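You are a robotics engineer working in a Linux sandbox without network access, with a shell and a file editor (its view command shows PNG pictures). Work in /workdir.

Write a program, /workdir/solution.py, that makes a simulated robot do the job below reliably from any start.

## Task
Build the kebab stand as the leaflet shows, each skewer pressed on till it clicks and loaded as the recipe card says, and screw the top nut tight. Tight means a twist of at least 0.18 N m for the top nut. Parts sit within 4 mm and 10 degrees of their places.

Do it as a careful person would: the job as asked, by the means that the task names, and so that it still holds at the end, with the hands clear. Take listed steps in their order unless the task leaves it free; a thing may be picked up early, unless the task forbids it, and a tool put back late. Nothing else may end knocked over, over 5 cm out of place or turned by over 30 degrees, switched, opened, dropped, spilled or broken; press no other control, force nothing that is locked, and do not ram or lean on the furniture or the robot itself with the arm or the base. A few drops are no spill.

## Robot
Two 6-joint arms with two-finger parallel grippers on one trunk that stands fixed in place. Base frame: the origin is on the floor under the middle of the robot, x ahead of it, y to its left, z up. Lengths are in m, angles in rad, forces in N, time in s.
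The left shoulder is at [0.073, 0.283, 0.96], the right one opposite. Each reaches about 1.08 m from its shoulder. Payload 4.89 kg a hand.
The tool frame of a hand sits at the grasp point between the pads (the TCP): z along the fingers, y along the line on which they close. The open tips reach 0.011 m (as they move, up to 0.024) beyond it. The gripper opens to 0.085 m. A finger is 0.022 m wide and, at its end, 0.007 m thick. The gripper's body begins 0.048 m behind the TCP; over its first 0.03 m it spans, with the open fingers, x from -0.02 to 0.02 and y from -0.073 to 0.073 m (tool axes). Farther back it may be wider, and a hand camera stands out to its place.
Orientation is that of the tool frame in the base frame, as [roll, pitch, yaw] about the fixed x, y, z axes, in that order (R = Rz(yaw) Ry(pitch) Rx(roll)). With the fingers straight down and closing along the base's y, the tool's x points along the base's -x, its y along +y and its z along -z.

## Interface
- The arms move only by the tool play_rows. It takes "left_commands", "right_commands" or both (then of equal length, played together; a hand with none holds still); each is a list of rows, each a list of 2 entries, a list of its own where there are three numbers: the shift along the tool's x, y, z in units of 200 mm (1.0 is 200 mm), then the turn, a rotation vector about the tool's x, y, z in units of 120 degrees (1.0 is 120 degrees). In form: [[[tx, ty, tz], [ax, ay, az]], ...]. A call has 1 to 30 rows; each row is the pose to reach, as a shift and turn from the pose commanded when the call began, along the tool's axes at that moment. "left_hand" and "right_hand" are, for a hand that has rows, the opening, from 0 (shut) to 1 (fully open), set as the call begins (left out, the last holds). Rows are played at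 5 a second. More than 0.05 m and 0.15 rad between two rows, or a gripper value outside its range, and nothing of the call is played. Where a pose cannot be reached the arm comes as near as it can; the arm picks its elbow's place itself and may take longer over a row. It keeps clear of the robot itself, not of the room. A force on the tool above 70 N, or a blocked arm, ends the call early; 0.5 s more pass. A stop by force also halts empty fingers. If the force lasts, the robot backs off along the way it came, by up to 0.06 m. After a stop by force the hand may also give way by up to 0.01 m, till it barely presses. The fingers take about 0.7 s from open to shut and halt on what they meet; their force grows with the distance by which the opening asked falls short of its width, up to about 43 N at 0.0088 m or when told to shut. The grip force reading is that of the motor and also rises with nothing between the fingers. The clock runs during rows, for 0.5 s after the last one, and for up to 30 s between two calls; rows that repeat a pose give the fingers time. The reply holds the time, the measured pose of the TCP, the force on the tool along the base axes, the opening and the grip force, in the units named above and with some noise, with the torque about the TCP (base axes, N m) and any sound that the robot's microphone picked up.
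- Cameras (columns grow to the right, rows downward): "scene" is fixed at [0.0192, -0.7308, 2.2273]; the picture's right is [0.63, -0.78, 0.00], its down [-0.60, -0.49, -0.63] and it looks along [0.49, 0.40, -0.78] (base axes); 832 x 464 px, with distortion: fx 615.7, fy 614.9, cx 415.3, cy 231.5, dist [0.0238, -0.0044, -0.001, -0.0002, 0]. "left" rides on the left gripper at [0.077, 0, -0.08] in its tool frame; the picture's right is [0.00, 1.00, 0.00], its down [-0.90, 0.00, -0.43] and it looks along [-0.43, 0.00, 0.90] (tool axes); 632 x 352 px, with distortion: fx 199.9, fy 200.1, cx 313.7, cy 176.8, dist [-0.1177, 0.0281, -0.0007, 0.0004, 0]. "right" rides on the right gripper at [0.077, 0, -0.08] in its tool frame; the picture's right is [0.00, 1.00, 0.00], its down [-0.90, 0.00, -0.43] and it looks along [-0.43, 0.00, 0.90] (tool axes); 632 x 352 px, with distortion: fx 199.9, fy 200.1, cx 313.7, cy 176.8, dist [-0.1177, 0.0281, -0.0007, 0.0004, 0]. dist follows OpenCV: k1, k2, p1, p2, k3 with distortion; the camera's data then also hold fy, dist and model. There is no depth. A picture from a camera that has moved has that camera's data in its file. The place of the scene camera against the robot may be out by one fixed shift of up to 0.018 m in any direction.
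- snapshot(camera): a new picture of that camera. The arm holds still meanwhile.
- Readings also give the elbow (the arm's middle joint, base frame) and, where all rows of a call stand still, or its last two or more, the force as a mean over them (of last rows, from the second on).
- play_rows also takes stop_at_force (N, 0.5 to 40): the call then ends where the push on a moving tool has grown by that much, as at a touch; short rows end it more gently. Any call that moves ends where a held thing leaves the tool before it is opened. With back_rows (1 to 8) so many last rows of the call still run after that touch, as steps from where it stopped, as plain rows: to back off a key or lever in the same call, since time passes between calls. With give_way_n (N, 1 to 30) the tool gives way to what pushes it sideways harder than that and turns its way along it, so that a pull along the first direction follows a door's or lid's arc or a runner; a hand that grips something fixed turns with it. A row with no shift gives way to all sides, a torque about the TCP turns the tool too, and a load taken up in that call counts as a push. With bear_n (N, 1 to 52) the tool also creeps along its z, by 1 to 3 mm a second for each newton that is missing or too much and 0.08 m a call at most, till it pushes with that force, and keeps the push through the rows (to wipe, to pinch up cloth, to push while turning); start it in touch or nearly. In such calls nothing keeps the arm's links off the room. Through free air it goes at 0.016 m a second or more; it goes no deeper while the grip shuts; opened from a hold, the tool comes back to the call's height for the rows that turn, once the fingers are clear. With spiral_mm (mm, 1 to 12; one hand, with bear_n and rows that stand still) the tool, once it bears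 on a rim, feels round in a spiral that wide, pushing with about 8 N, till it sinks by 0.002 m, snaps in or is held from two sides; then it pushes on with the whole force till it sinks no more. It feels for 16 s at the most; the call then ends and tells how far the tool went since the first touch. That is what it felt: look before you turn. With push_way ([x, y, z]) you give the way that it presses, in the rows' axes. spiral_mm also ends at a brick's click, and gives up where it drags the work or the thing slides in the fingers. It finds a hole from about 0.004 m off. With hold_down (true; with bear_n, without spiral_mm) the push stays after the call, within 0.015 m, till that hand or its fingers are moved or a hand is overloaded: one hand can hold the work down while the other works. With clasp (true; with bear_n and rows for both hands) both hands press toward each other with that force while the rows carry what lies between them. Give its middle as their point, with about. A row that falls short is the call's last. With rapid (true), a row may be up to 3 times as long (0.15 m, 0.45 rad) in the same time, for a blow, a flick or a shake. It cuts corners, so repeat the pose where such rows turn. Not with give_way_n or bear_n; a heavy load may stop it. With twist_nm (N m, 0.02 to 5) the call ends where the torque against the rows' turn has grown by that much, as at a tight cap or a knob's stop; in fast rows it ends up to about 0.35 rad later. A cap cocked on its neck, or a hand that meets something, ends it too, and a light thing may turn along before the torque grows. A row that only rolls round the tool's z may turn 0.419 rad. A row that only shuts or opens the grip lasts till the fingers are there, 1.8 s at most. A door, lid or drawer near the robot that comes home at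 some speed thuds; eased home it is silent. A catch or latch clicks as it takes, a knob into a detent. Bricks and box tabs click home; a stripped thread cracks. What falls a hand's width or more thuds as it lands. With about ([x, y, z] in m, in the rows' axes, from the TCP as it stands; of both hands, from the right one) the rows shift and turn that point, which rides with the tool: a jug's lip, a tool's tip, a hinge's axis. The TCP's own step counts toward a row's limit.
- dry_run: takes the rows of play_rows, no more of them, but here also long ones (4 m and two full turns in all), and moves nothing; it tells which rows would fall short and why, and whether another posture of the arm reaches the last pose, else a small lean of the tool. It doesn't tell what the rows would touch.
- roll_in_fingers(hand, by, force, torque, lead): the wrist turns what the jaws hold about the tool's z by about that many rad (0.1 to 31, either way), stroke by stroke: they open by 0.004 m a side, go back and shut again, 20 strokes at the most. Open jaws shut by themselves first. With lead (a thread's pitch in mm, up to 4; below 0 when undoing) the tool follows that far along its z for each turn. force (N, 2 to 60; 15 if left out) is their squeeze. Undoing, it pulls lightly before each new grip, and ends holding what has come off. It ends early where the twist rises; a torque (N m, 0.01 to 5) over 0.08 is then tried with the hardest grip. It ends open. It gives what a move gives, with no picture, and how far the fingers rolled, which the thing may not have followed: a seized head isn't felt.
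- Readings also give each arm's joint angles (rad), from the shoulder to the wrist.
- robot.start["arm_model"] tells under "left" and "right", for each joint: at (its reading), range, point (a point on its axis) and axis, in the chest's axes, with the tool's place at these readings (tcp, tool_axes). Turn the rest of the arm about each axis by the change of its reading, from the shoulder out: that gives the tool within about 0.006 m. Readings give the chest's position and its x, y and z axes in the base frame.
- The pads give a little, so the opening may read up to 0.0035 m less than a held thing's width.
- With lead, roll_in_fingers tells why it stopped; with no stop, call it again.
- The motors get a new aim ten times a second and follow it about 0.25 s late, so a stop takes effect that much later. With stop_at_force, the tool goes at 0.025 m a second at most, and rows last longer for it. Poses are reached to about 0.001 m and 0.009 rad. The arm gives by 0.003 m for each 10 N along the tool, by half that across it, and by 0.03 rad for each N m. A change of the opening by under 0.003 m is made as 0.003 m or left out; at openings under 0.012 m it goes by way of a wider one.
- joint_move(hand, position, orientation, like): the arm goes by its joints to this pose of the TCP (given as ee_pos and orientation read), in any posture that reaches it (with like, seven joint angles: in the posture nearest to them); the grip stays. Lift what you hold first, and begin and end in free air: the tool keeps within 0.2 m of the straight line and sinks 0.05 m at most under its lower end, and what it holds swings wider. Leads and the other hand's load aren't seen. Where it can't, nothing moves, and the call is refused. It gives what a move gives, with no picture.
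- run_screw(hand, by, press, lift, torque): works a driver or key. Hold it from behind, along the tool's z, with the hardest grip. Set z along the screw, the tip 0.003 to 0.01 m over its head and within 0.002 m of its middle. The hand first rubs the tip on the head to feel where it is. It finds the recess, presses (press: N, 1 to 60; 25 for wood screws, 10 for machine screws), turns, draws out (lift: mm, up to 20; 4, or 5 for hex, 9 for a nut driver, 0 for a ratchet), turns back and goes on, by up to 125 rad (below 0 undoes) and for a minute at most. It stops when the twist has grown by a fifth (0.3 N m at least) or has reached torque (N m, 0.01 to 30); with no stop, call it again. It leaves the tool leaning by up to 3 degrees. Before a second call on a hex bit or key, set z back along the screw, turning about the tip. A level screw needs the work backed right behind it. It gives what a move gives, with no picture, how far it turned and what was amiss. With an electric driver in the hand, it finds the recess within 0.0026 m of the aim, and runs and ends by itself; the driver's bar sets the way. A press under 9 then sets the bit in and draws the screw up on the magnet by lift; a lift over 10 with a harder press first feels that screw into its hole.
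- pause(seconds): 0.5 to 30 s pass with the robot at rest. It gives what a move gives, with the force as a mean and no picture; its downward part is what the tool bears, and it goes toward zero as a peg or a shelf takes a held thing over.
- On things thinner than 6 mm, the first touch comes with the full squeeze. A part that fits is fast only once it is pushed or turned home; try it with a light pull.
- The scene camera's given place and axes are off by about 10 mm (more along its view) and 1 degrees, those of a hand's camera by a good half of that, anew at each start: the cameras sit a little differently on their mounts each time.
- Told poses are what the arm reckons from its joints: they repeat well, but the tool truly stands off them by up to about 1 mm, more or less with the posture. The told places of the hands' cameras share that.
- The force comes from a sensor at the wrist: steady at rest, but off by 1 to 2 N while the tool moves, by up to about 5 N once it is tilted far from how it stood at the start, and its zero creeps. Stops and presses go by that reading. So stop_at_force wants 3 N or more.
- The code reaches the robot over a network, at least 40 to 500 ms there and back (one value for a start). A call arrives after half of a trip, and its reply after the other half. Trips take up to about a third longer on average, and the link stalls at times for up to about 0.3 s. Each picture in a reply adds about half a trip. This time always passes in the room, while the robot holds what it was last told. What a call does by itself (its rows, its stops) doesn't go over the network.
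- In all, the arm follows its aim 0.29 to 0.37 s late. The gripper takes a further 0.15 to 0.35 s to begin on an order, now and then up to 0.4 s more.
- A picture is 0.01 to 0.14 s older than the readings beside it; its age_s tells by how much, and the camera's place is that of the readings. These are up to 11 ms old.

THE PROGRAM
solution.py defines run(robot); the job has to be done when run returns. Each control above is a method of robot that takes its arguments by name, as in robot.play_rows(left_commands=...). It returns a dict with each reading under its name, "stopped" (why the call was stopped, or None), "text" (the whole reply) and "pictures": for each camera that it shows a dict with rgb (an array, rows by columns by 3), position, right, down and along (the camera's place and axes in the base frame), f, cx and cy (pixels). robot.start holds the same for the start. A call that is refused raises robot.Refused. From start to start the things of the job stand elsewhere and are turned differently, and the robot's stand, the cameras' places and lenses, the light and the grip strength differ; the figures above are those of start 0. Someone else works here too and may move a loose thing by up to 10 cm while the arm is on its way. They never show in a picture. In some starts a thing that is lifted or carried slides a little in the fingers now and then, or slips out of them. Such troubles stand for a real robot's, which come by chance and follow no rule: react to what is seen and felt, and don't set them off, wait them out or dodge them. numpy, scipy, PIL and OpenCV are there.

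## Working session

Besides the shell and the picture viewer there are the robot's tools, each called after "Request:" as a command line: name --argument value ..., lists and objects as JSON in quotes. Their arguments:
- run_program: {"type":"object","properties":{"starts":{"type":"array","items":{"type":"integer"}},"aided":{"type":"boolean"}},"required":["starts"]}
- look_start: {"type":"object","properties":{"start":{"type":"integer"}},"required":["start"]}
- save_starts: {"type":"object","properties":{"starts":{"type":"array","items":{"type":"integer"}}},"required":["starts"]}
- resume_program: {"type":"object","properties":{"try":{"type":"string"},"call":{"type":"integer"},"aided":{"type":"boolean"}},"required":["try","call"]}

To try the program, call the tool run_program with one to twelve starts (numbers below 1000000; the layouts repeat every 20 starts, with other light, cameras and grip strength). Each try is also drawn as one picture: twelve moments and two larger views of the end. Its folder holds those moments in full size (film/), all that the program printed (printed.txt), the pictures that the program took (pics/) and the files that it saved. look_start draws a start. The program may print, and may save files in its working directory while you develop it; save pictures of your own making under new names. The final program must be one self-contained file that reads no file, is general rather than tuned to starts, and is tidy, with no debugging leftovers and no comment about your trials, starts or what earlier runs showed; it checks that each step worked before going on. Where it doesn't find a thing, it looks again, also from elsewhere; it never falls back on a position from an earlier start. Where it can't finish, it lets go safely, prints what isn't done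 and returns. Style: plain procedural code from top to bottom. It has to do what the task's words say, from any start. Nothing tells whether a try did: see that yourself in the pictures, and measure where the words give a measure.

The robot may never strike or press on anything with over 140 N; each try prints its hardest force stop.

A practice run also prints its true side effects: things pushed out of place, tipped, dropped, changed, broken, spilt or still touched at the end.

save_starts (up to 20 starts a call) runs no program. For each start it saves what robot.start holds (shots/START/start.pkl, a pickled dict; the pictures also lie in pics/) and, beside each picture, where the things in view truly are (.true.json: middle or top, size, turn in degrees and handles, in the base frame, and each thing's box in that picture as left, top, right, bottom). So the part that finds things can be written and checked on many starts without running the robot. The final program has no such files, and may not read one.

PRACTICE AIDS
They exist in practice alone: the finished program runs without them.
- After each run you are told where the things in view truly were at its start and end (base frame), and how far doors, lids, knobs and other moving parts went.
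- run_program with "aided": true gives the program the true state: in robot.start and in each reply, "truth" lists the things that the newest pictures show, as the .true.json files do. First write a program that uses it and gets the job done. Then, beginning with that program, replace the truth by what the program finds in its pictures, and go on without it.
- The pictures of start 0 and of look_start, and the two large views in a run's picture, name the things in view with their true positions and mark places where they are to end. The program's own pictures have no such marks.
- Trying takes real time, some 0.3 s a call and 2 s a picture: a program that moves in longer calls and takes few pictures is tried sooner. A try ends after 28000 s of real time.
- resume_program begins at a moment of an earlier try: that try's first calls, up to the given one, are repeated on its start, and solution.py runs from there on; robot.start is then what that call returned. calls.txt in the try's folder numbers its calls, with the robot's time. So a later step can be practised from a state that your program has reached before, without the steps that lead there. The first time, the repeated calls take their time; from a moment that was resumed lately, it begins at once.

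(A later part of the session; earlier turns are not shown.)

```bash
cd /workdir; cat src/c_plan.py src/d_fallen.py
```

```text
# ---------------------------------------------------------------- room for the arm

GRIP = {  # height of the grip on the thing, its depth beyond the TCP, the thing's width there, opening to hold with
    "skewer": (0.112, 0.0, 0.005, 0.0), "holder": (0.015, 0.015, 0.024, 0.0),
    "cup": (0.010, 0.015, 0.054, 0.048), "nut": (0.017, 0.015, 0.033, 0.0),
    "corn": (0.010, 0.015, 0.048, 0.043), "onion": (0.011, 0.015, 0.045, 0.040),
    "courgette": (0.011, 0.015, 0.041, 0.036), "tomato": (0.011, 0.015, 0.040, 0.034),
}
PLAY = 0.014                                # how much wider than a thing the fingers open for it
HOVER = 0.055                               # how far over a grip the hand stops to look
PARKED = {hand: np.array([0.5, 0.5 * side, 1.05, 0.0, 0.0]) for hand, side in SIDE.items()}


def row_of_balls(start, end, radius):
    count = 2 + int(np.linalg.norm(np.subtract(end, start)) / max(radius, 0.005))
    return np.insert(np.linspace(start, end, count), 3, radius, 1)


def ring_of_balls(ring, height, radius):
    count = 2 + int(2 * np.pi * ring / max(1.3 * radius, 0.007))
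    return np.insert(ring * heading(np.arange(count) * 2 * np.pi / count) + height * UP, 3, radius, 1)


def balls_of(kind, pose):
    """Balls that make up a thing at this pose."""
    radius, height = SIZE[kind]
    if kind == "stand":
        parts = [ring_of_balls(0.089, 0.016, 0.005), row_of_balls((0.1, 0, 0.012), (0.14, 0, 0.012), 0.014),
                 row_of_balls((0, 0, 0), (0, 0, height - 0.003), 0.003), [(0, 0, COLLAR_TOP - TABLE - 0.004, 0.009)]]
    elif kind == "rack":
        parts = [row_of_balls((-0.068, y, 0.007), (0.068, y, 0.007), 0.009) for y in (-0.018, 0.018)]
    elif kind == "skewer":
        parts = [row_of_balls((0, 0, 0.02), (0, 0, height - 0.003), 0.003), [(0, 0, 0.011, radius)]]
    elif kind == "holder":
        parts = [row_of_balls((0, 0, 0.002), 0.057 * heading(step * 2 * np.pi / 3), 0.004) for step in range(3)]
        parts.append([(0, 0, 0.009, radius)])
    else:
        parts = [ring_of_balls(radius - 0.006, level, 0.006) for level in (0.006, height - 0.006)]
        parts.append([(0, 0, height / 2, height / 2)])
    balls = np.concatenate(parts)
    return np.column_stack([apply(pose, balls[:, :3]), balls[:, 3]])


def sign_balls():
    """Balls along the faces of the signs, which lean back and may overhang to the side."""
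    parts = []
    for height in np.arange(0.005, SIGN_HEIGHT, 0.02):
        foot = ndimage.minimum_filter1d(job.signs[:, 0], 1 + 2 * int(0.2 * height / CELL))
        face = np.broadcast_arrays(foot + SIGN_LEAN * height + 0.016, job.signs[:, 1], TABLE + height - 0.007, 0.016)
        parts.append(np.column_stack(face)[::9])
    return np.concatenate(parts)


def obstacles(without=None):
    things = [thing for thing in job.things if thing is not without and thing is not job.held]
    return np.concatenate([sign_balls()] + [balls_of(thing.kind, thing.pose) for thing in things])


def arm_layout(hand, poses):
    """For each hand pose, how much reach the arm has to spare, and points along its wrist and forearm."""
    tools = tool_frames(poses)
    along, shoulder = tools[:, :3, 2], job.shoulder[hand]
    wrist = tools[:, :3, 3] - 0.242 * along
    distance = np.linalg.norm((wrist - shoulder)[:, :2], axis=1)
    azimuth = np.arctan2(*(wrist - shoulder)[:, 1::-1].T) + SIDE[hand] * np.arcsin(np.minimum(0.134 / distance, 1))
    across = heading(azimuth + np.pi / 2)
    link = np.cross(along, across)
    link /= np.linalg.norm(link, axis=1, keepdims=True)
    knuckle = wrist - 0.1 * link
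    forearm_end = knuckle + SIDE[hand] * 0.134 * across
    span = np.linalg.norm(forearm_end - shoulder, axis=1, keepdims=True)
    back = (shoulder - forearm_end) / span
    bend = np.arccos(np.clip((span ** 2 + 0.392 ** 2 - 0.425 ** 2) / (2 * 0.392 * span), -1, 1))
    forearm = np.cos(bend) * back + np.sin(bend) * np.cross(across, back)
    roll = np.arctan2(np.sum(link * tools[:, :3, 1], 1), -np.sum(link * tools[:, :3, 0], 1))
    roll = poses[:, 3] - azimuth + wrap(-roll - poses[:, 3] + azimuth)
    spare = [0.808 - span[:, 0], span[:, 0] - 0.25, 0.1 * (2.95 - abs(roll)), SIDE[hand] * poses[:, 1] + 0.33]
    points = [wrist + 0.06 * along, wrist + 0.03 * along, (knuckle + forearm_end) / 2]
    points += [wrist - length * link for length in (0, 0.04, 0.08, 0.115)]
    points += [forearm_end + length * forearm for length in (0, 0.05, 0.1, 0.15, 0.2, 0.25)]
    return np.min(spare, 0), np.stack(points, 1)


def clearance(hand, poses, width, balls, load=NO_BALLS, overreach=0.0):
    """For each hand pose, the room round the hand, the arm and the load (in the tool's frame); -1 if out of reach."""
    spare, arm = arm_layout(hand, poses)
    reached, room = spare > -overreach, np.full(len(poses), -1.0)
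    if not reached.any():
        return room
    tools, arm = tool_frames(poses[reached]), arm[reached]
    low, high = gripper_boxes(width)
    corners = np.where(np.array(list(itertools.product((0, 1), repeat=3)))[:, None], low, high).reshape(-1, 3)
    corners = np.concatenate([corners, corners * [1, -1, 1], load[:, :3] - load[:, 3:] * [0, 0, 0.5]])
    outer = np.einsum("pij,cj->pci", tools[:, :3, :3], corners) + tools[:, None, :3, 3]
    floor = np.where(board_distance(outer) < 0.003, BOARD, TABLE)
    tall = balls[balls[:, 2] > arm[..., 2].min() - 0.12]
    to_arm = (cdist(arm.reshape(-1, 3), tall[:, :3]) - tall[:, 3]).reshape(len(arm), -1).min(1, initial=1)
    gaps = [4 * (outer[..., 2] - floor).min(1), (np.minimum(to_arm, arm[..., 2].min(1) - BOARD) - 0.048) / 2]
    near = balls[cdist(tools[:, :3, 3] - 0.05 * tools[:, :3, 2], balls[:, :3]).min(0) < 0.16 + load[:, 2].max(initial=0)]
    local = np.einsum("pbi,pij->pbj", near[:, :3] - tools[:, None, :3, 3], tools[:, :3, :3]).astype(np.float32)
    for ball in load:
        gaps.append((np.linalg.norm(local - ball[:3], axis=-1) - near[:, 3]).min(1, initial=1) - ball[3])
    local[..., 1] = abs(local[..., 1])
    for box in zip(low, high):
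        gaps.append((np.linalg.norm(local - local.clip(*box), axis=-1) - near[:, 3]).min(1, initial=1))
    room[reached] = np.min(gaps, 0)
    return room


def between(start, end, step=0.009):
    """Evenly spaced hand poses from one to the other."""
    return np.linspace(start, end, 2 + int(way_length(start, end) / step))


def way_length(start, end):
    change = np.subtract(end, start)
    return np.hypot(np.linalg.norm(change[..., :3], axis=-1), 0.15 * np.linalg.norm(change[..., 3:], axis=-1))


def plan_way(hand, start, goal, width, load):
    """The corners of a short way with room to spare from one hand pose to another."""
    balls, nodes = obstacles(), [start, goal]
    for end, other in ((start, goal), (goal, start)):
        inward = np.arctan2(*(job.shoulder[hand] - end[:3])[1::-1])
        shifts = [np.zeros(3)] + [back * heading(inward + turn) for back in (0.04, 0.1, 0.2) for turn in (-0.8, 0, 0.8)]
        for rise, shift, source in itertools.product((0.0, 0.03, 0.07, 0.12, 0.19), shifts, (end, other)):
            nodes.append([*(end[:3] + rise * UP + shift), *source[3:]])
    nodes = np.array(nodes)
    overreach = max(0.002 - arm_layout(hand, nodes[:1])[0][0], 0.004)
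    room = clearance(hand, nodes, width, balls, load, overreach)

    def wanted(poses, margin):
        near_ends = [room[end] - 0.002 + 5 * margin * way_length(poses, nodes[end]) for end in (0, 1)]
        return np.minimum(np.minimum(near_ends[0], np.maximum(near_ends[1], 0.0)), margin).clip(min(room[0] - 0.002, 0))

    def clear(poses, margin):
        return np.all(clearance(hand, poses, width, balls, load, overreach) >= wanted(poses, margin))

    def over_table(poses):
        return not len(load) or table_margin(poses).min() > min(0.05, table_margin(nodes[:2]).min() - 0.005)

    for margin in (0.025, 0.012, 0.004):
        open_nodes = set(np.flatnonzero((room > wanted(nodes, margin)) & (nodes[:, 2] < 1.15))) | {0, 1}
        queue = [(0.0, 0.0, [0])]
        for _ in range(20000):
            if not queue:
                break
            _, length, route = heapq.heappop(queue)
            if route[-1] not in open_nodes:
                continue
            poses = between(nodes[route[-2:][0]], nodes[route[-1]])
            if not over_table(poses) or not clear(poses, margin):
                continue
            if route[-1] == 1:
                return nodes[route[1:]]
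            open_nodes.remove(route[-1])
            for index in open_nodes:
                total = length + way_length(nodes[route[-1]], nodes[index]) + 0.05
                heapq.heappush(queue, (total + 2 * way_length(nodes[index], goal), total, route + [index]))
    raise Trouble(f"the {hand} hand has no clear way to where it has to go")


# ---------------------------------------------------------------- choosing how to take a thing

TILTS = np.radians([0, -5, 5, -10, -15, 10, -20, -25, 15, -32, -39, -46])
YAWS = np.radians(np.arange(-210, 211, 10))
STROKE = np.pi / 3                          # the nut is turned by whole flats


def grip_poses(kind, places, yaws, tilt):
    """Hand poses that hold a thing which stands at these places, as [place, yaw, 5]."""
    height, depth = GRIP[kind][:2]
    poses = np.zeros((len(places), len(yaws), 5))
    poses[..., 3], poses[..., 4] = yaws, tilt
    poses[..., :3] = np.array(places)[:, None] + (height + 0.008 * abs(np.sin(tilt)) * (depth > 0)) * UP
    poses[..., :3] -= depth * tool_frames(poses)[..., :3, 2]
    return poses


def way_down_costs(hand, kind, poses, balls):
    """The cost of coming down through grip poses as far as each of them; infinite where there is no room."""
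    room = np.minimum(*[clearance(hand, poses.reshape(-1, 5), GRIP[kind][2] + play, balls) for play in (0, PLAY)])
    room = np.minimum.accumulate(room.reshape(poses.shape[:2]))
    return np.where(room > 0.002, 2 * np.clip(1 - room / 0.014, 0, 1) ** 2 + 0.05 * abs(poses[..., 3]), np.inf)


def pick_options(hand, thing, tilt, balls):
    """The grips on a thing, one for each yaw, and their costs."""
    place, yaws = apply(thing.pose, [0, 0, SIZE[thing.kind][1] / 2]), YAWS
    leaning = lean_of(thing.pose) > 0.1
    place[2] = BOARD - 0.002 if leaning else thing.pose[2, 3]
    if thing.kind == "nut":
        yaws = wrap(yaw_of(thing.pose) + STROKE / 2, STROKE) + STROKE * np.arange(-3, 4)
    poses = grip_poses(thing.kind, place + np.outer([HOVER, HOVER / 2, 0], UP), yaws, tilt)
    costs = way_down_costs(hand, thing.kind, poses, balls)[-1]
    costs += 2 * leaning * np.sin(yaws - yaw_of(thing.pose)) ** 2
    costs += 0.5 * (thing.kind == "holder") * (1 - np.cos(3 * (yaws + np.pi - yaw_of(thing.pose))))
    return poses[-1], costs


def place_options(hand, kind, goal, yaws, tilt, balls):
    """For each yaw, the best height at which to let go of a thing at its goal, and the cost."""
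    heights = np.linspace(goal.hover, goal.release[0], 2 + int((goal.hover - goal.release[0]) / 0.011))
    places = [(*goal.place, height) for height in heights]
    costs = way_down_costs(hand, kind, grip_poses(kind, places, yaws, tilt), balls)
    costs += np.where(heights > goal.release[1] + 1e-6, np.inf, 20 * (heights - heights[-1]))[:, None]
    if kind == "nut":
        costs += way_down_costs(hand, kind, grip_poses(kind, places, yaws - STROKE, tilt), balls)
    if goal.on_stand:
        eyes = np.append(goal.place, TABLE) - 0.077 * heading(yaws)
        costs += 3 * np.linalg.norm(eyes - job.stand.pose[:3, 3], axis=1)
        costs += 0.25 * (1 + np.cos(yaws - yaw_of(job.stand.pose)))
    return heights[costs.argmin(0)], costs.min(0)


def plan_carry(thing, goal, hands=SIDE):
    """The cheapest way to take a thing and bring it to a goal with one hand, or None."""
    balls, best = obstacles(thing), SimpleNamespace(cost=np.inf)
    for tilt, hand in itertools.product(TILTS, hands):
        cost = max(4 * tilt, -2 * tilt) + 0.1 * (hand != job.hand) - 0.5 * SIDE[hand] * (thing.pose[1, 3] + goal.place[1])
        if cost > best.cost:
            continue
        grips, pick_costs = pick_options(hand, thing, tilt, balls)
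        if np.isinf(pick_costs).all():
            continue
        yaws = YAWS
        if thing.kind == "holder" and goal.on_stand:
            yaws = YAWS + wrap(goal.yaw - yaw_of(thing.pose), YAWS[1] - YAWS[0])
        releases, place_costs = place_options(hand, thing.kind, goal, yaws, tilt, balls)
        turns = yaws - grips[:, 3, None]
        costs = cost + pick_costs[:, None] + place_costs + 0.1 * abs(turns)
        if thing.kind == "holder" and goal.on_stand:
            costs[abs(wrap(turns - goal.yaw + yaw_of(thing.pose), 2 * np.pi / 3)) > 0.01] = np.inf
        pick, place = np.unravel_index(costs.argmin(), costs.shape)
        if costs.min() < best.cost:
            best = SimpleNamespace(cost=costs.min(), hand=hand, grip=grips[pick], yaw=yaws[place], tilt=tilt,
                                   release=releases[place], goal=goal)
    return best if best.cost < np.inf else None


def stack(peg):
    """What is on a peg, or with None on the post, from the bottom up."""
    things = [thing for thing in job.things if thing.placed and thing.peg == peg and thing is not job.stand]
    return sorted(things, key=lambda thing: thing.pose[2, 3])


def stand_goal(kind, peg=None):
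    """Where a thing goes on the stand, and its heights: over its rod, at the rod's end, when let go, and seated."""
    place, yaw = job.stand.pose[:2, 3], yaw_of(job.stand.pose) + PEG_ANGLES[0]
    if peg is not None:
        place = apply(job.stand.pose, PEG_RADIUS * heading(PEG_ANGLES[peg]))[:2]
    if kind == "skewer":
        entry, seat = PEG_TOP, PEG_SEAT
    elif kind in FOODS:
        entry = PEG_SEAT + SIZE["skewer"][1]
        seat = PEG_SEAT + FOOT_HEIGHT + sum(SIZE[thing.kind][1] for thing in stack(peg)[1:])
    else:
        entry = POST_TOP
        seat = COLLAR_TOP + sum(SIZE[part][1] for part in POST_PARTS[:POST_PARTS.index(kind)])
    release = np.maximum(seat + 0.008, (0.81, entry - 0.035)) if kind in FOODS else (seat, seat)
    return SimpleNamespace(place=place, yaw=yaw, hover=entry + (0.05 if kind == "skewer" else 0.015), entry=entry,
                           release=release, seat=seat, on_stand=True, peg=peg)


def free_spots(thing):
    """Goals on the flat table or board with room all round them, those near the stand and the robot first."""
    spots = ground_grid(0.02, 0.76).reshape(-1, 3)
    balls, radius = obstacles(thing), 0.06 if thing.kind == "holder" else SIZE[thing.kind][0]
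    room = (cdist(spots, balls[:, :3]) - balls[:, 3]).min(1) - radius
    edge = board_distance(spots)
    free = (room > 0.02) & (table_margin(spots) > radius + 0.025) & (sign_margin(spots) > 0.08)
    free &= (edge > radius + 0.01) | (edge < -radius - 0.005)
    free &= np.linalg.norm(spots[:, :2] - job.stand.pose[:2, 3], axis=1) > 0.12
    cost = np.linalg.norm(spots - [0.7, 0.05, 0.76], axis=1) + 0.5 * np.linalg.norm(spots - thing.pose[:3, 3], axis=1)
    goals = []
    for index in np.argsort(cost - 4 * np.minimum(room, 0.05)):
        if free[index] and all(np.linalg.norm(spots[index, :2] - goal.place) > 0.05 for goal in goals):
            level = BOARD if edge[index] < 0 else TABLE
            goals.append(SimpleNamespace(place=spots[index, :2], hover=level + 0.04, release=(level, level),
                                         seat=level, on_stand=False))
    return goals


def plan_step(pieces, goal):
    """Which of these things to take and how: straight to the goal, or to a spot from where that is easier."""
    options = [(plan_carry(thing, goal), thing) for thing in pieces if lean_of(thing.pose) < 0.1]
    options = [(plan.cost, plan, thing) for plan, thing in options if plan]
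    if not any(cost < 2.4 for cost, _, _ in options) and pieces[0].kind != "skewer":
        for thing in pieces:
            pose = thing.pose
            for spot in free_spots(thing)[:10]:
                plan = plan_carry(thing, spot)
                thing.pose = frame([*spot.place, spot.seat], yaw_of(pose))
                onward = plan and plan_carry(thing, goal)
                thing.pose = pose
                if onward:
                    options.append((plan.cost + onward.cost + 0.5, plan, thing))
                    break
    if not options:
        raise Trouble(f"no hand can bring the {pieces[0].kind} to its place")
    return min(options, key=lambda option: option[0])[1:]


# ---------------------------------------------------------------- finding things that have fallen

END_RADII = {"skewer": (0.011, 0.001), "nut": (0.012, 0.017)}       # at the underside and the top, where they differ
DRUM = dict(WALL, skewer=(0.011, 0.0, FOOT_HEIGHT), nut=(0.017, 0.016, 0.028))      # the part that is looked for


def unit(vectors):
    return vectors / np.maximum(np.linalg.norm(vectors, axis=-1, keepdims=True), 1e-9)


def axis_frame(position, axis):
    """A frame with this axis for its z; it leans the way of its yaw."""
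    result = frame(position, np.arctan2(axis[1], axis[0]))
    result[:3, :3] = result[:3, :3] @ Rotation.from_rotvec([0, np.arccos(unit(axis)[2]), 0]).as_matrix()
    return result


def floor_gap(kind, bases, axes):
    """How far things at these places and with these axes are above what lies under them."""
    downhill = unit(axes * axes[..., 2:] - UP)
    radii = END_RADII.get(kind, (SIZE[kind][0] - 0.001,) * 2)
    lowest = [bases + height * axes + radius * downhill for height, radius in zip((0, SIZE[kind][1]), radii)]
    return np.minimum(*[points[..., 2] - floor_under(points) for points in lowest])


def weighed(views, weights):
    """Copies of these views whose pictures are a weighted sum of red, green and blue."""
    images = [cv2.GaussianBlur(view.rgb @ np.float32(weights), (0, 0), 0.7) for view in views]
    return [SimpleNamespace(**vars(view), image=image) for view, image in zip(views, images)]


def mean_over(views, cue, points, *arguments):
    """The mean of a cue at these points over the views that show them; near views count more."""
    total, weights = 0, 8
    for view in views:
        sight = points - camera(view)[0]
        weight = sample(view.mask, project(view, points)) / np.maximum(np.sum(sight ** 2, -1), 0.06)
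        if weight.any():
            total, weights = total + weight * cue(view, sight, points, *arguments), weights + weight
    return total / weights


def bar_cue(view, sight, points, ways, inner, outer):
    """How much these points look like the middle of a bar between these half widths that runs one of these ways."""
    cue = 0
    for way in ways:
        aside = np.cross(way, unit(sight))
        left, *middle, right = (sample(view.image, project(view, points + offset * unit(aside)))
                                for offset in (-outer, -inner, inner, outer))
        ridge = abs(sum(middle) - left - right) - 1.2 * abs(left - right) - 0.01
        cue = np.maximum(cue, np.log1p(ridge.clip(0) / 0.05) / 3 * np.minimum(2 * np.linalg.norm(aside, axis=-1), 1))
    return cue


def drum_cue(view, sight, bases, axes, kind):
    """How well the outlines of things at these places and with these axes stand out, and the holes in them."""
    radius, low, high = DRUM[kind]
    first, turns = unit(np.cross(sight, [0.6, 0.8, 0])), heading(np.arange(24) * np.pi / 12)
    outward = turns[:, :1] * first + turns[:, 1:2] * unit(np.cross(sight, first))
    along = np.sum(outward * axes, -1, keepdims=True)
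    across = unit(outward - along * axes)
    rim = bases + np.where(along > 0, high, low) * axes + radius * across
    inner, outer = ([sample(view.image, project(view, rim + side * step * outward)) for step in (0.001, 0.003)]
                    for side in (-1, 1))
    contrast = np.arcsinh(np.subtract(inner, outer) / 0.05) / 2
    if kind == "skewer":
        return abs(contrast).mean((0, -1))[:, None]
    facing = -np.sum(unit(sight) * axes, -1)
    hole = bases + (facing > 0)[..., None] * SIZE[kind][1] * axes
    middle, around = (sample(view.rgb, project(view, hole + size * across[:, ::4])).max(-1) for size in (0.001, 0.008))
    darkness = 1 - middle.mean(1, keepdims=True) / (around.min(1, keepdims=True) + 0.02)
    return contrast.mean((0, -1))[:, None] + 0.6 * darkness.clip(0) * (-facing if kind == "nut" else abs(facing)).clip(0)


def rod_search(place, views):
    """Guesses at a skewer round this place, from thin lines that were not there at first, and their judge."""
    now, at_first = (weighed([view for view in some if np.linalg.norm(view.position[:2] - place) < 0.45], GREY_ON_BLUE)
                     for some in (views, job.first_views))
    others = [thing.pose[:2, 3] for thing in job.things if thing.kind == "skewer"]

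    def novelty(cue, points, *arguments):
        change = mean_over(now, cue, points, *arguments) - 0.8 * mean_over(at_first, cue, points, *arguments)
        apart = np.all([np.linalg.norm(points[..., :2] - other, axis=-1) > 0.005 for other in others], 0)
        return change * apart * (sign_margin(points) > 0)

    def judge(bases, axes):
        bases, axes = bases[:, None], axes[:, None]
        rod = novelty(bar_cue, bases + np.linspace(0.021, 0.129, 18)[:, None] * axes, [axes], 0.0005, 0.0055)
        foot = novelty(bar_cue, bases + np.array([-0.005, 0.003, 0.009, 0.015])[:, None] * axes, [axes], 0.007, 0.016)
        foot = foot @ [-0.15, 0.35, 0.3, 0.35] + novelty(drum_cue, bases, axes, "skewer")[:, 0]
        return np.sqrt(rod.clip(0) + 0.01).mean(1) ** 2 * (0.6 + foot) * (axes[:, 0, 2] > -0.35)

    area = np.repeat(place, 2) + [-0.25, 0.25, -0.25, 0.25]
    grid = np.array([ground_grid(0.003, TABLE + height, area) for height in 0.004 + 0.0012 * np.arange(9) ** 2])
    shown = np.array([novelty(bar_cue, level, [*heading(np.arange(4) * np.pi / 4), UP], 0.0005, 0.0055) for level in grid])
    peaks = shown == ndimage.maximum_filter(shown, (1, 3, 3))
    seeds = grid[peaks][np.argsort(-shown[peaks])[:170]]
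    first, second = np.nonzero(abs(cdist(seeds, seeds) - 0.06) < 0.04)
    axes = unit(seeds[second] - seeds[first])
    return seeds[first] - np.random.uniform(0.015, 0.06, (len(first), 1)) * axes, axes, judge


def lump_search(kind, place, views):
    """Guesses at a piece of food or the nut near this place, and their judge."""
    views, axes = weighed(views, INSIDE[kind]), unit(np.random.normal(size=(3000, 3)))
    bases = np.append(place, TABLE) + np.random.uniform(-0.015, 0.015, (3000, 3)) - np.mean(DRUM[kind][1:]) * axes
    bases -= floor_gap(kind, bases, axes)[:, None] * UP
    return bases, axes, lambda bases, axes: mean_over(views, drum_cue, bases[:, None], axes[:, None], kind)[:, 0]


def best_guess(kind, bases, axes, judge):
    """Improve guesses at a thing that rests on the floor by trial and error. Returns the best one's score and pose."""
    half, child = SIZE[kind][1] / 2, np.arange(30)[:, None, None]
    for spread in 0.003 * 0.85 ** np.arange(16):
        gap = floor_gap(kind, bases, axes)
        scores = judge(bases, axes) / (1 + np.maximum(20 * (gap - 0.002), -100 * (gap + 0.001)).clip(0))
        best = np.argsort(-scores)[:20]
        found = scores[best[0]], axis_frame(bases[best[0]], axes[best[0]])
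        noise = spread * (child > 0) * np.random.normal(size=(len(child), len(best), 7))
        middles = bases[best] + (half + 50 * half * noise[..., 6:]) * axes[best] + noise[..., :3] / 2
        axes = unit(np.where(child < 25, half, -half) * axes[best] + noise[..., 3:6] / 2)
        bases, axes = (middles - half * axes).reshape(-1, 3), axes.reshape(-1, 3)
    return found
```

```bash
cd /workdir; cat src/d_move.py src/e_survey.py
```

```text
# ---------------------------------------------------------------- moving

def note(reply):
    """Keep the newest readings."""
    for hand, side in SIDE.items():
        tool = frame(reply[f"{hand}_ee_pos"])
        tool[:3, :3] = Rotation.from_euler("xyz", reply[f"{hand}_orientation"]).as_matrix()
        joints = reply[f"{hand}_joint angles"]
        rolled = side * (joints[6] - joints[0])
        yaw = rolled + wrap(np.arctan2(-tool[0, 1], tool[1, 1]) - rolled)
        job.tool[hand], job.width[hand] = tool, reply[f"{hand}_gripper_width"]
        job.pose[hand] = np.array([*tool[:3, 3], yaw, np.arctan2(-tool[2, 0], -tool[2, 2])])
    job.reply, job.clicked = reply, job.clicked or "snap" in str(reply.get("heard"))


def send(hand, tools, **options):
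    """Send the tool through these frames. Tells why the call ended early, if it did."""
    steps = np.linalg.inv(job.tool[hand]) @ tools
    turns = Rotation.from_matrix(steps[:, :3, :3]).as_rotvec() / np.radians(120)
    rows = np.stack([steps[:, :3, 3] / 0.2, turns], 1).round(6).tolist()
    try:
        note(job.robot.play_rows(**{f"{hand}_commands": rows}, **options))
    except job.robot.Refused as refusal:
        raise Trouble(f"the robot refused a move: {refusal}")
    return job.reply["stopped"]


def wait(hand, rows=3):
    send(hand, np.array([job.tool[hand]] * rows))


def grips(hand, kind):
    """Whether the fingers feel a thing of this kind between them."""
    width, force = GRIP[kind][2], job.reply[f"{hand}_gripper_force"]
    return max(width - 0.006, 0.002) < job.width[hand] < width + 0.004 and force > 1.5


def play(hand, tools, **options):
    """Send the tool through these frames. Tells whether a touch or a twist has ended the call early."""
    stopped = send(hand, tools, **options)
    if stopped and "left the tool" in stopped:
        wait(hand, 6)
        stopped = None
        if job.held and grips(hand, job.held.kind):
            raise Trouble(f"the {job.held.kind} has shifted in the {hand} hand")
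    if job.held and not grips(hand, job.held.kind):
        kind, job.held = job.held.kind, None
        raise Trouble(f"the {kind} slipped out of the {hand} hand")
    if stopped and not options.keys() & {"stop_at_force", "twist_nm", "bear_n"}:
        raise Trouble(f"the {hand} arm was stopped: {stopped}")
    return bool(stopped)


def eased(count):
    """The shares of a way that rows have covered if they start and end softly, and one row at rest."""
    share = np.append(np.arange(1, count + 1) / count, 1.0)
    return share ** 2 * (3 - 2 * share)


def move(hand, goal):
    """Go straight to a hand pose."""
    change = goal - job.pose[hand]
    count = 2 + int(max(np.linalg.norm(change[:3]) / 0.03, np.linalg.norm(change[3:]) / 0.09))
    legs = 1 + count // 27
    for end in np.linspace(job.pose[hand], goal, legs + 1)[1:]:
        start = job.pose[hand]
        play(hand, tool_frames(start + np.outer(eased(1 + count // legs), end - start)))
    if way_length(job.pose[hand], goal) > 0.012:
        raise Trouble(f"the {hand} hand did not get where it was sent")


def shift(hand, offset):
    """Move the hand by this much without turning it. An arm that was pressing on something needs a second go."""
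    goal = job.tool[hand][:3, 3] + offset
    for _ in range(3):
        shares = eased(1 + int(np.linalg.norm(offset) / 0.015))
        play(hand, np.array([frame(share * offset) for share in shares]) @ job.tool[hand])
        offset = goal - job.tool[hand][:3, 3]
        if np.linalg.norm(offset) < 0.003:
            return
    raise Trouble(f"the {hand} hand did not get where it was sent")


def rise_to(hand, height):
    """Go straight up to this height, or as far as the arm reaches."""
    rises = np.arange(0, height - job.pose[hand][2] + 0.002, 0.002)
    spare = arm_layout(hand, job.pose[hand] + np.outer(rises, [0, 0, 1, 0, 0]))[0]
    if np.any(spare > -0.006):
        shift(hand, rises[spare > -0.006][-1] * UP)


def lower(hand, depth, step, force=4):
    """Lower the hand by this much, in rows of this length. Tells whether it touched something on the way."""
    depths = np.linspace(0, depth, min(2 + int(abs(depth) / step), 30))[1:]
    return play(hand, np.array([frame(-down * UP) for down in depths]) @ job.tool[hand], stop_at_force=force)


def set_opening(hand, width):
    play(hand, job.tool[hand][None], **{f"{hand}_hand": min(width / 0.085, 1.0)})


def downward(hand):
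    """The way straight down, in the tool's axes."""
    return (-job.tool[hand][2, :3]).tolist()


def travel(hand, goal):
    """Take a clear way to a hand pose; the other hand goes out of the way first."""
    if hand != job.hand:
        travel(job.hand, PARKED[job.hand])
        job.hand = hand
    load = balls_of(job.held.kind, job.grasp) if job.held else NO_BALLS
    for corner in plan_way(hand, job.pose[hand], goal, job.width[hand], load):
        move(hand, corner)


def look(hand):
    return make_view(hand, job.robot.snapshot(camera=hand)["pictures"][hand], job.tool[hand], job.width[hand])


# ---------------------------------------------------------------- looking over the table

SURVEY = {
    "right": [(0.68, -0.52, 1.03, 0, 0), (0.80, -0.50, 1.02, 1.5, 0), (0.78, -0.32, 1.0, 0, 0),
              (0.82, -0.22, 1.01, -1.5, 0), (0.72, 0.02, 0.98, -1.9, -0.1), (0.72, 0.02, 1.0, -0.9, 0),
              (0.70, -0.12, 1.03, 0, 0.1), (0.72, 0.05, 0.98, 0, 0.35), (0.72, 0.05, 0.98, 1.2, 0),
              (0.74, 0.05, 0.98, 2.2, -0.1), (0.78, 0.05, 0.98, 3.0, -0.5)],
    "left": [(0.68, 0.42, 1.03, 0, 0), (0.74, 0.28, 1.0, 0.9, 0), (0.76, 0.25, 0.98, 1.9, -0.1),
             (0.76, 0.05, 1.0, 0, 0), (0.76, 0.22, 0.98, -1.2, 0), (0.78, 0.22, 0.98, -2.2, -0.1),
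             (0.84, 0.22, 0.98, -3.0, -0.5)],
}
OTHER_PLACES = [(0, 0, 0, 0, 0), (-0.04, 0.05, 0.01, 0.2, -0.1), (-0.02, -0.05, 0.02, -0.2, 0.1)]
CARD_VIEWS = [(0.78, 0.15, 1.02, 0, 0.75), (0.72, 0.25, 1.04, 0, 0.7), (0.72, 0.02, 1.04, 0, 0.7)]
TURNS = {"stand": np.radians([-4, -2, 0, 2, 4]), "board": np.radians([-3, -1.5, 0, 1.5, 3]),
         "holder": np.radians([-4, 0, 4]), "nut": np.radians(np.arange(-30, 30, 6))}


def new_thing(kind, pose):
    return SimpleNamespace(kind=kind, pose=pose, placed=False, peg=None, plan=None)


def loose(kind):
    return [thing for thing in job.things if thing.kind == kind and not thing.placed]


def steep_views(views, place):
    offsets = [camera(view)[0] - place for view in views]
    steepness = np.array([offset[2] / np.linalg.norm(offset) for offset in offsets])
    return [view for view, steep in zip(views, steepness) if steep > min(0.78, steepness.max() - 0.1)]


def move_stand(pose):
    """Note where the stand is now, with all that is on it."""
    change = pose @ np.linalg.inv(job.stand.pose)
    for thing in job.things:
        if thing.placed:
            thing.pose = change @ thing.pose
    job.stand.pose = pose


def survey():
    """Look over the whole table with both hands, each time from other places, and note where everything is."""
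    views = []
    for hand in sorted(SIDE, key=lambda hand: hand != job.hand):
        set_opening(hand, 0.085)
        poses = np.add(SURVEY[hand], OTHER_PLACES[job.surveys % len(OTHER_PLACES)])
        for pose in poses[clearance(hand, poses, 0.085, obstacles()) > 0.01]:
            travel(hand, pose)
            views.append(look(hand))
    job.surveys += 1
    for hand in SIDE.keys() - job.calibrated:
        calibrate(hand, [view for view in views if view.hand == hand])
        job.calibrated.add(hand)
    take_stock(views)
    return views


def take_stock(views):
    high, low = colour_maps(views, 0.76), colour_maps(views, 0.743)
    _, place, yaw = candidates("board", low, 1)[0]
    job.board = measure("board", frame([*place, TABLE], yaw), views, 0.012, TURNS["board"])[0]
    find_table(low)
    allowed = on_table(high["grid"])

    _, place, yaw = candidates("stand", high, 1, allowed)[0]
    pose, share = measure("stand", frame([*place, TABLE], yaw), steep_views(views, [*place, TABLE]), 0.01, TURNS["stand"])
    if share < 0.4:
        raise Trouble("the stand is not to be seen")
    move_stand(pose)
    job.things = [job.stand] + [thing for thing in job.things if thing.placed and thing is not job.stand]
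    allowed &= np.linalg.norm(high["grid"][..., :2] - pose[:2, 3], axis=-1) > SIZE["stand"][0] + 0.01

    _, place, yaw = candidates("rack", high, 1, allowed)[0]
    rack = new_thing("rack", frame([*place, TABLE], yaw))
    guesses = [("skewer", rack.pose @ frame([slot, 0, RACK_FLOOR - TABLE])) for slot in (-0.05, 0, 0.05)]
    for kind in POST_PARTS:
        if len(stack(None)) <= POST_PARTS.index(kind):
            for _, place, yaw in candidates(kind, low if kind == "holder" else high, 3, allowed):
                guesses.append((kind, frame([*place, BOARD if board_distance(place) < 0 else TABLE], yaw)))
    for kind, pose in guesses:
        pose, share = measure(kind, pose, steep_views(views, pose[:3, 3]), 0.008, TURNS.get(kind, (0.0,)))
        if share > 0.5 and (kind == "skewer" or not loose(kind)):
            job.things.append(new_thing(kind, pose))
    job.things += [new_thing(kind, food_pose(kind, place, views)) for kind, place in food_candidates(high, 4, allowed)]
    job.things.append(rack)
    find_table(low, job.things)


def learn_recipe():
    job.card_looks += 1
    travel("left", np.array(CARD_VIEWS[(job.card_looks - 1) % len(CARD_VIEWS)], float))
    job.recipe = read_recipe(look("left"))
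    for kind in FOODS:
        if sum(skewer.count(kind) for skewer in job.recipe) > len(loose(kind)):
            raise Trouble(f"the recipe card asks for more {kind} than is to be seen")
```

```bash
cd /workdir; cat src/f_steps.py
```

```text
# ---------------------------------------------------------------- taking and putting down

def held_pose(hand):
    return job.tool[hand] @ job.grasp


def carrying_pose(place, height, yaw, tilt):
    """The hand pose that brings the underside of the held thing to this place and height."""
    pose = np.array([0, 0, 0, yaw, tilt], float)
    pose[:3] = np.append(place, height) - (tool_frames(pose) @ job.grasp)[:3, 3]
    return pose


def bring_to(hand, place, height):
    """Shift the hand till the underside of the held thing is at this place and height."""
    for _ in range(3):
        miss = np.append(place, height) - held_pose(hand)[:3, 3]
        if np.linalg.norm(miss * [1, 1, 0.3]) < 0.0004:
            break
        shift(hand, miss)


def note_slide(hand, depth):
    """Note that the held thing hangs this much lower in the fingers."""
    job.grasp = np.linalg.inv(job.tool[hand]) @ frame(-depth * UP) @ held_pose(hand)


def close_on(hand, kind):
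    set_opening(hand, GRIP[kind][3])
    wait(hand)
    if not grips(hand, kind):
        raise Trouble(f"the fingers have not got the {kind}")


def grip(thing, hand, planned, hover=HOVER):
    """Look at a thing from close over it, and shut the fingers on it."""
    kind, turns = thing.kind, TURNS.get(thing.kind, (0.0,))
    travel(hand, planned + [0, 0, hover, 0, 0])
    set_opening(hand, GRIP[kind][2] + PLAY)
    pose, share = measure(kind, thing.pose, [look(hand)], 0.008, turns, obstacles(thing))
    if share < 0.4:
        thing.placed = False
        raise Trouble(f"the {kind} is no longer where it was")
    aim = planned + [*(pose - thing.pose)[:3, 3], wrap(yaw_of(pose) - yaw_of(thing.pose)), 0]
    move(hand, aim + [0, 0, hover - 0.005, 0, 0])
    if lower(hand, job.pose[hand][2] - aim[2], 0.004):
        raise Trouble(f"the fingers met something on their way to the {kind}")
    if np.linalg.norm(aim[:3] - job.pose[hand][:3]) > 0.0008:
        shift(hand, aim[:3] - job.pose[hand][:3])
    close_on(hand, kind)
    thing.pose = measure(kind, pose, [look(hand)], 0.004, turns, obstacles(thing))[0]
    job.grasp = np.linalg.inv(job.tool[hand]) @ thing.pose


def take(thing, plan):
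    """Grip a thing and lift it."""
    hand = plan.hand
    grip(thing, hand, plan.grip)
    job.held, thing.plan = thing, plan
    job.way_back = SimpleNamespace(hand=hand, yaw=job.pose[hand][3], tilt=plan.tilt,
                                   goal=SimpleNamespace(place=thing.pose[:2, 3], seat=thing.pose[2, 3]))
    shift(hand, (0.04 if thing.kind == "skewer" else HOVER) * UP)
    if thing.kind == "skewer":
        slides = np.outer(np.arange(-0.003, 0.043, 0.001), -UP)
        seen = search_pose(outline("skewer"), held_pose(hand), [look(hand)], obstacles(), slides)
        slide = held_pose(hand)[2, 3] - seen[2, 3]
        if slide > 0.009:
            lower(hand, 0.046 - slide, 0.0015, force=3)
            let_go(hand, thing.pose)
            raise Trouble("the skewer has slid down in the fingers")


def let_go(hand, pose):
    """Open the fingers a little, and note where the held thing comes to rest."""
    thing, job.held = job.held, None
    thing.pose = pose
    set_opening(hand, GRIP[thing.kind][2] + PLAY)


def put_down(plan):
    """Set the held thing on a free spot."""
    hand, goal = plan.hand, plan.goal
    travel(hand, carrying_pose(goal.place, goal.seat + 0.04, plan.yaw, plan.tilt))
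    bring_to(hand, goal.place, goal.seat + 0.04)
    if not lower(hand, 0.026, 0.004):
        lower(hand, 0.022, 0.0015, force=3)
    pose = held_pose(hand)
    let_go(hand, frame([*apply(pose, [0, 0, SIZE[job.held.kind][1] / 2])[:2], goal.seat], yaw_of(pose)))
    rise_to(hand, job.pose[hand][2] + HOVER)


def fetch(kind, peg=None):
    """Take a thing of this kind in a grip in which it can go on the stand, if need be by way of a free spot."""
    for _ in range(4):
        if not loose(kind):
            raise Trouble(f"no {kind} is to be seen")
        plan, thing = plan_step(loose(kind), stand_goal(kind, peg))
        take(thing, plan)
        if plan.goal.on_stand:
            return thing
        put_down(plan)
    raise Trouble(f"no grip brings the {kind} to the stand")


def clear_behind_stand():
    """Bring out the pieces that the loaded skewers would keep the hands from."""
    pegs = [stand_goal("skewer", peg).place for peg in range(3)]
    loaded = np.concatenate([row_of_balls((*place, TABLE), (*place, COLLAR_TOP), 0.024) for place in pegs])
    for thing in [thing for kind in FOODS for thing in loose(kind)]:
        balls = np.concatenate([obstacles(thing), loaded])
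        if any(np.sum(pick_options(hand, thing, tilt, balls)[1] < 1.5) > 1 for tilt in TILTS for hand in SIDE):
            continue
        plan = next(filter(None, (plan_carry(thing, spot) for spot in free_spots(thing)[:10])), None)
        if plan:
            take(thing, plan)
            put_down(plan)


# ---------------------------------------------------------------- putting things on the stand

FEELERS = np.concatenate([[(0, 0, 0), (0.005, 0, 0), (0, 0, 0)],        # the second one surely meets the rim
                          0.0015 * heading(np.radians([0, 180, 90, 270])),
                          0.0026 * heading(np.radians([45, 225, 135, 315]))])[:, :2]


def check_stand(view):
    """Measure the stand anew in this view; its turn only if the view shows its handle."""
    blockers = [balls_of(thing.kind, held_pose(view.hand) if thing is job.held else thing.pose)
                for thing in job.things if thing is not job.stand]
    blockers = np.concatenate(blockers)
    handle_shown = len(visible_edges(outline("stand")[-32:], job.stand.pose, view, blockers)[0]) > 20
    turns = TURNS["stand"] if handle_shown else (0.0,)
    pose, share = measure("stand", job.stand.pose, [view], 0.006, turns, blockers)
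    if share < 0.4 or not handle_shown and np.linalg.norm((pose - job.stand.pose)[:2, 3]) > 0.003:
        raise Trouble("the stand is no longer where it was")
    move_stand(pose)


def bring_over_rod(thing):
    """Carry the held thing to its rod or peg, and tell its goal as measured from there."""
    plan, hand = thing.plan, thing.plan.hand
    travel(hand, carrying_pose(plan.goal.place, plan.goal.hover, plan.yaw, plan.tilt))
    check_stand(look(hand))
    goal = stand_goal(thing.kind, plan.goal.peg)
    if thing.kind == "holder":
        turn = wrap(goal.yaw - yaw_of(held_pose(hand)), 2 * np.pi / 3)
        move(hand, carrying_pose(goal.place, goal.hover, job.pose[hand][3] + turn, plan.tilt))
    return goal


def feel_for_hole(thing, goal):
    """Lower the held thing on to its rod or peg, feeling round for the hole. Tells whether it came to rest."""
    hand, rim, height = thing.plan.hand, goal.entry, goal.hover
    for offset in FEELERS:
        bring_to(hand, goal.place + offset, height)
        touched = lower(hand, height - rim + 0.014, 0.0015)
        height = held_pose(hand)[2, 3]
        if height < rim - (0.003 if thing.kind == "nut" else 0.006):
            note_slide(hand, rim - goal.entry)
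            return touched
        rim, height = max(rim, height), height + 0.014
        shift(hand, 0.014 * UP)
    raise Trouble(f"the {thing.kind} does not go on")


def thread(thing):
    """Bring the held thing on to its rod or peg, and note it as placed. Tells whether it will go no lower."""
    goal, job.clicked = bring_over_rod(thing), False
    try:
        touched = feel_for_hole(thing, goal)
    except Trouble:
        if job.held:
            raise
        touched = True          # it fell right over its rod; whether it has found its place is checked afterwards
    job.held, thing.placed, thing.peg = None, True, goal.peg
    thing.pose = frame([*goal.place, goal.seat], yaw_of(held_pose(thing.plan.hand)))
    return touched


def leave_on_stand(thing):
    """Open the fingers, and rise over the thing and its rod."""
    set_opening(thing.plan.hand, GRIP[thing.kind][2] + PLAY)
    rise_to(thing.plan.hand, max(thing.plan.goal.entry, thing.pose[2, 3] + SIZE[thing.kind][1]) + 0.036)


def fit_skewer(peg):
    if not stack(peg):
        skewer = fetch("skewer", peg)
        thread(skewer)
        leave_on_stand(skewer)
    press_home(stack(peg)[0])


def press_home(skewer):
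    """Press on the skewer's point with the end of a finger till it clicks."""
    hand, pose = skewer.plan.hand, np.array([0, 0, 0, skewer.plan.yaw, skewer.plan.tilt])
    point, finger_end = apply(skewer.pose, [0, 0, SIZE["skewer"][1] + 0.008]), [0, 0.0035, finger_reach(0.0)]
    pose[:3] = point - apply(tool_frames(pose), finger_end)
    set_opening(hand, 0.0)
    travel(hand, pose)
    shift(hand, point - apply(job.tool[hand], finger_end))
    if not lower(hand, 0.016, 0.0015):
        skewer.placed = False
        raise Trouble("the skewer does not stand on its peg")
    for force in (15, 25, 35, 45, 52):
        if not job.clicked:
            play(hand, np.array([job.tool[hand]] * 6), bear_n=force, push_way=downward(hand))
    rise_to(hand, job.pose[hand][2] + 0.02)
    if not job.clicked:
        raise Trouble("the skewer has not clicked")
    set_opening(hand, 0.04)


def fit_food(kind, peg, layer):
    if len(stack(peg)) <= layer:
        piece = fetch(kind, peg)
        if not thread(piece):
            lower(piece.plan.hand, held_pose(piece.plan.hand)[2, 3] - piece.plan.release, 0.005)
        leave_on_stand(piece)
        make_sure_of(piece)


def fit_on_post(kind):
    """Slide the holder or the cup down the post till it is felt to sit."""
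    if len(stack(None)) <= POST_PARTS.index(kind):
        part = fetch(kind)
        hand, seat = part.plan.hand, part.plan.goal.seat
        thread(part)
        for _ in range(4):
            if held_pose(hand)[2, 3] > seat + 0.012 and grips(hand, kind):
                lower(hand, held_pose(hand)[2, 3] - seat - 0.008, 0.003, force=8)
        felt = grips(hand, kind) and lower(hand, 0.016, 0.0015) and grips(hand, kind)
        if felt and held_pose(hand)[2, 3] > seat + 0.012:
            job.held, part.placed = part, False
            raise Trouble(f"the {kind} does not go all the way down")
        leave_on_stand(part)
        if not felt:
            make_sure_of(part)


def make_sure_of(thing):
    """See that a thing has come to rest in its place on the stand, if need be from all round."""
    if not shows(look(thing.plan.hand), thing.kind, thing.pose, obstacles(thing)):
        thing.placed = False
        views = steep_views(survey(), thing.pose[:3, 3])
        if not any(shows(view, thing.kind, thing.pose, obstacles()) for view in views):
            raise Trouble(f"the {thing.kind} is not in its place")
        thing.placed = True
        job.things.append(thing)


def turned_poses(pose, axis, angles):
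    """A hand pose turned about the upright line through this point."""
    poses = np.tile(pose, (len(angles), 1))
    poses[:, :3] = axis + Rotation.from_rotvec(np.outer(angles, UP)).apply(pose[:3] - axis)
    poses[:, 3] += angles
    return poses


def turn_about_nut(hand, angle, row, pitch=0.0, **options):
    """Turn the hand about the nut's axis, in rows of about this angle. Tells whether a twist has stopped it."""
    angles = np.linspace(0, angle, min(2 + int(abs(angle) / row), 30))[1:]
    helix = np.array([frame(share * pitch / (2 * np.pi) * UP, share) for share in np.append(angles, angle)])
    return play(hand, held_pose(hand) @ helix @ np.linalg.inv(job.grasp), **options)


def screw_tight(nut):
    """Run the gripped nut down its thread stroke by stroke, then press down on it and pull it tight."""
    hand, width, step = nut.plan.hand, GRIP["nut"][2], STROKE / 4
    home = job.pose[hand][3]
    poses = turned_poses(job.pose[hand], held_pose(hand)[:3, 3], step * np.arange(-9, 10))
    free = clearance(hand, poses, width + PLAY, obstacles(nut)) > 0.002
    first = home - step * max(np.argmin(np.append(free[8::-1], False)), 4)
    last = min(home + step * np.argmin(np.append(free[10:], False)), first + 10 * step)
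    snug, turned = False, 0.0
    while turned < 20 * np.pi:
        start, pressing = job.pose[hand][3], snug
        if pressing:
            press = dict(bear_n=12, push_way=downward(hand))
            play(hand, np.array([job.tool[hand]] * 6), **press)
            if turn_about_nut(hand, max(first - start, -0.45), 0.016, twist_nm=0.28, **press):
                return
        snug = not pressing and turn_about_nut(hand, first - start, 0.1, THREAD_PITCH, twist_nm=0.1)
        stroke = job.pose[hand][3] - start
        turned -= stroke
        nut.pose = nut.pose @ frame(stroke * THREAD_PITCH / (2 * np.pi) * UP, stroke)
        set_opening(hand, width + PLAY)
        turn_about_nut(hand, STROKE * ((last - job.pose[hand][3] + 0.1) // STROKE), 0.12)
        if pressing:
            bring_to(hand, nut.pose[:2, 3], nut.pose[2, 3])
        close_on(hand, "nut")
    raise Trouble("the nut turns without getting tight")


def fit_nut():
    nut = stack(None)[-1]
    if nut.kind == "nut":
        yaw = nut.plan.yaw + wrap(yaw_of(nut.pose) + STROKE / 2 - nut.plan.yaw, STROKE)
        grip(nut, nut.plan.hand, grip_poses("nut", [nut.pose[:3, 3]], [yaw], nut.plan.tilt)[0, 0], hover=0.03)
    else:
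        nut = fetch("nut")
        thread(nut)
        nut.pose = held_pose(nut.plan.hand)
        close_on(nut.plan.hand, "nut")
    screw_tight(nut)
    leave_on_stand(nut)


# ---------------------------------------------------------------- the job

def back_off():
    """Lift the hand clear; what it still holds goes back to where it came from."""
    hand = job.hand
    if job.held:
        if np.linalg.norm((held_pose(hand) - job.stand.pose)[:2, 3]) < SIZE["stand"][0]:
            rise_to(hand, job.pose[hand][2] + stand_goal(job.held.kind).hover - held_pose(hand)[2, 3])
        put_down(job.way_back)
    elif job.pose[hand][2] < 0.96:
        set_opening(hand, min(job.width[hand] + PLAY, 0.085))
        rise_to(hand, 0.96)


def persist(step, *arguments):
    """Do a step; after a trouble, back off, look over the table again and try once more."""
    for attempt in range(ATTEMPTS):
        try:
            if attempt:
                back_off()
                if step is not survey:
                    survey()
            return step(*arguments)
        except Trouble as trouble:
            print(f"Trouble: {trouble}.")
            last_trouble = trouble
    raise last_trouble


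def prepare(robot):
    chest = np.array(robot.start["chest position"])
    job.robot, job.hand, job.held, job.clicked = robot, "left", None, False
    job.shoulder = {hand: chest + robot.start["arm_model"][hand]["point"][0] for hand in SIDE}
    job.tool, job.pose, job.width = {}, {}, {}
    job.mount, job.casts = {hand: np.zeros(6) for hand in SIDE}, {hand: [] for hand in SIDE}
    job.calibrated, job.surveys, job.card_looks = set(), 0, 0
    job.board, job.signs = frame([0, 0, TABLE]), ground_grid(CELL, TABLE)[-1]
    job.stand, job.things = new_thing("stand", frame([0, 0, TABLE])), []
    job.stand.placed = True
    note(robot.start)


def withdraw():
    """Let go of whatever is still held, and take the hand out of the way."""
    for _ in range(3):
        try:
            back_off()
            return travel(job.hand, PARKED[job.hand])
        except Trouble as trouble:
            print(f"Trouble: {trouble}.")


def run(robot):
    prepare(robot)
    try:
        persist(travel, "right", PARKED["right"])
        persist(survey)
        persist(learn_recipe)
        persist(clear_behind_stand)
        for peg in range(3):
            persist(fit_skewer, peg)
        for layer, peg in itertools.product((1, 2, 3, 4), range(3)):
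            persist(fit_food, job.recipe[peg][layer - 1], peg, layer)
        persist(fit_on_post, "holder")
        persist(fit_on_post, "cup")
        persist(fit_nut)
    except Trouble as trouble:
        count = sum(thing.placed and thing is not job.stand for thing in job.things)
        print(f"Not done: {trouble}. {count} of the 18 things are on the stand, and the nut is not tight.")
    withdraw()
```

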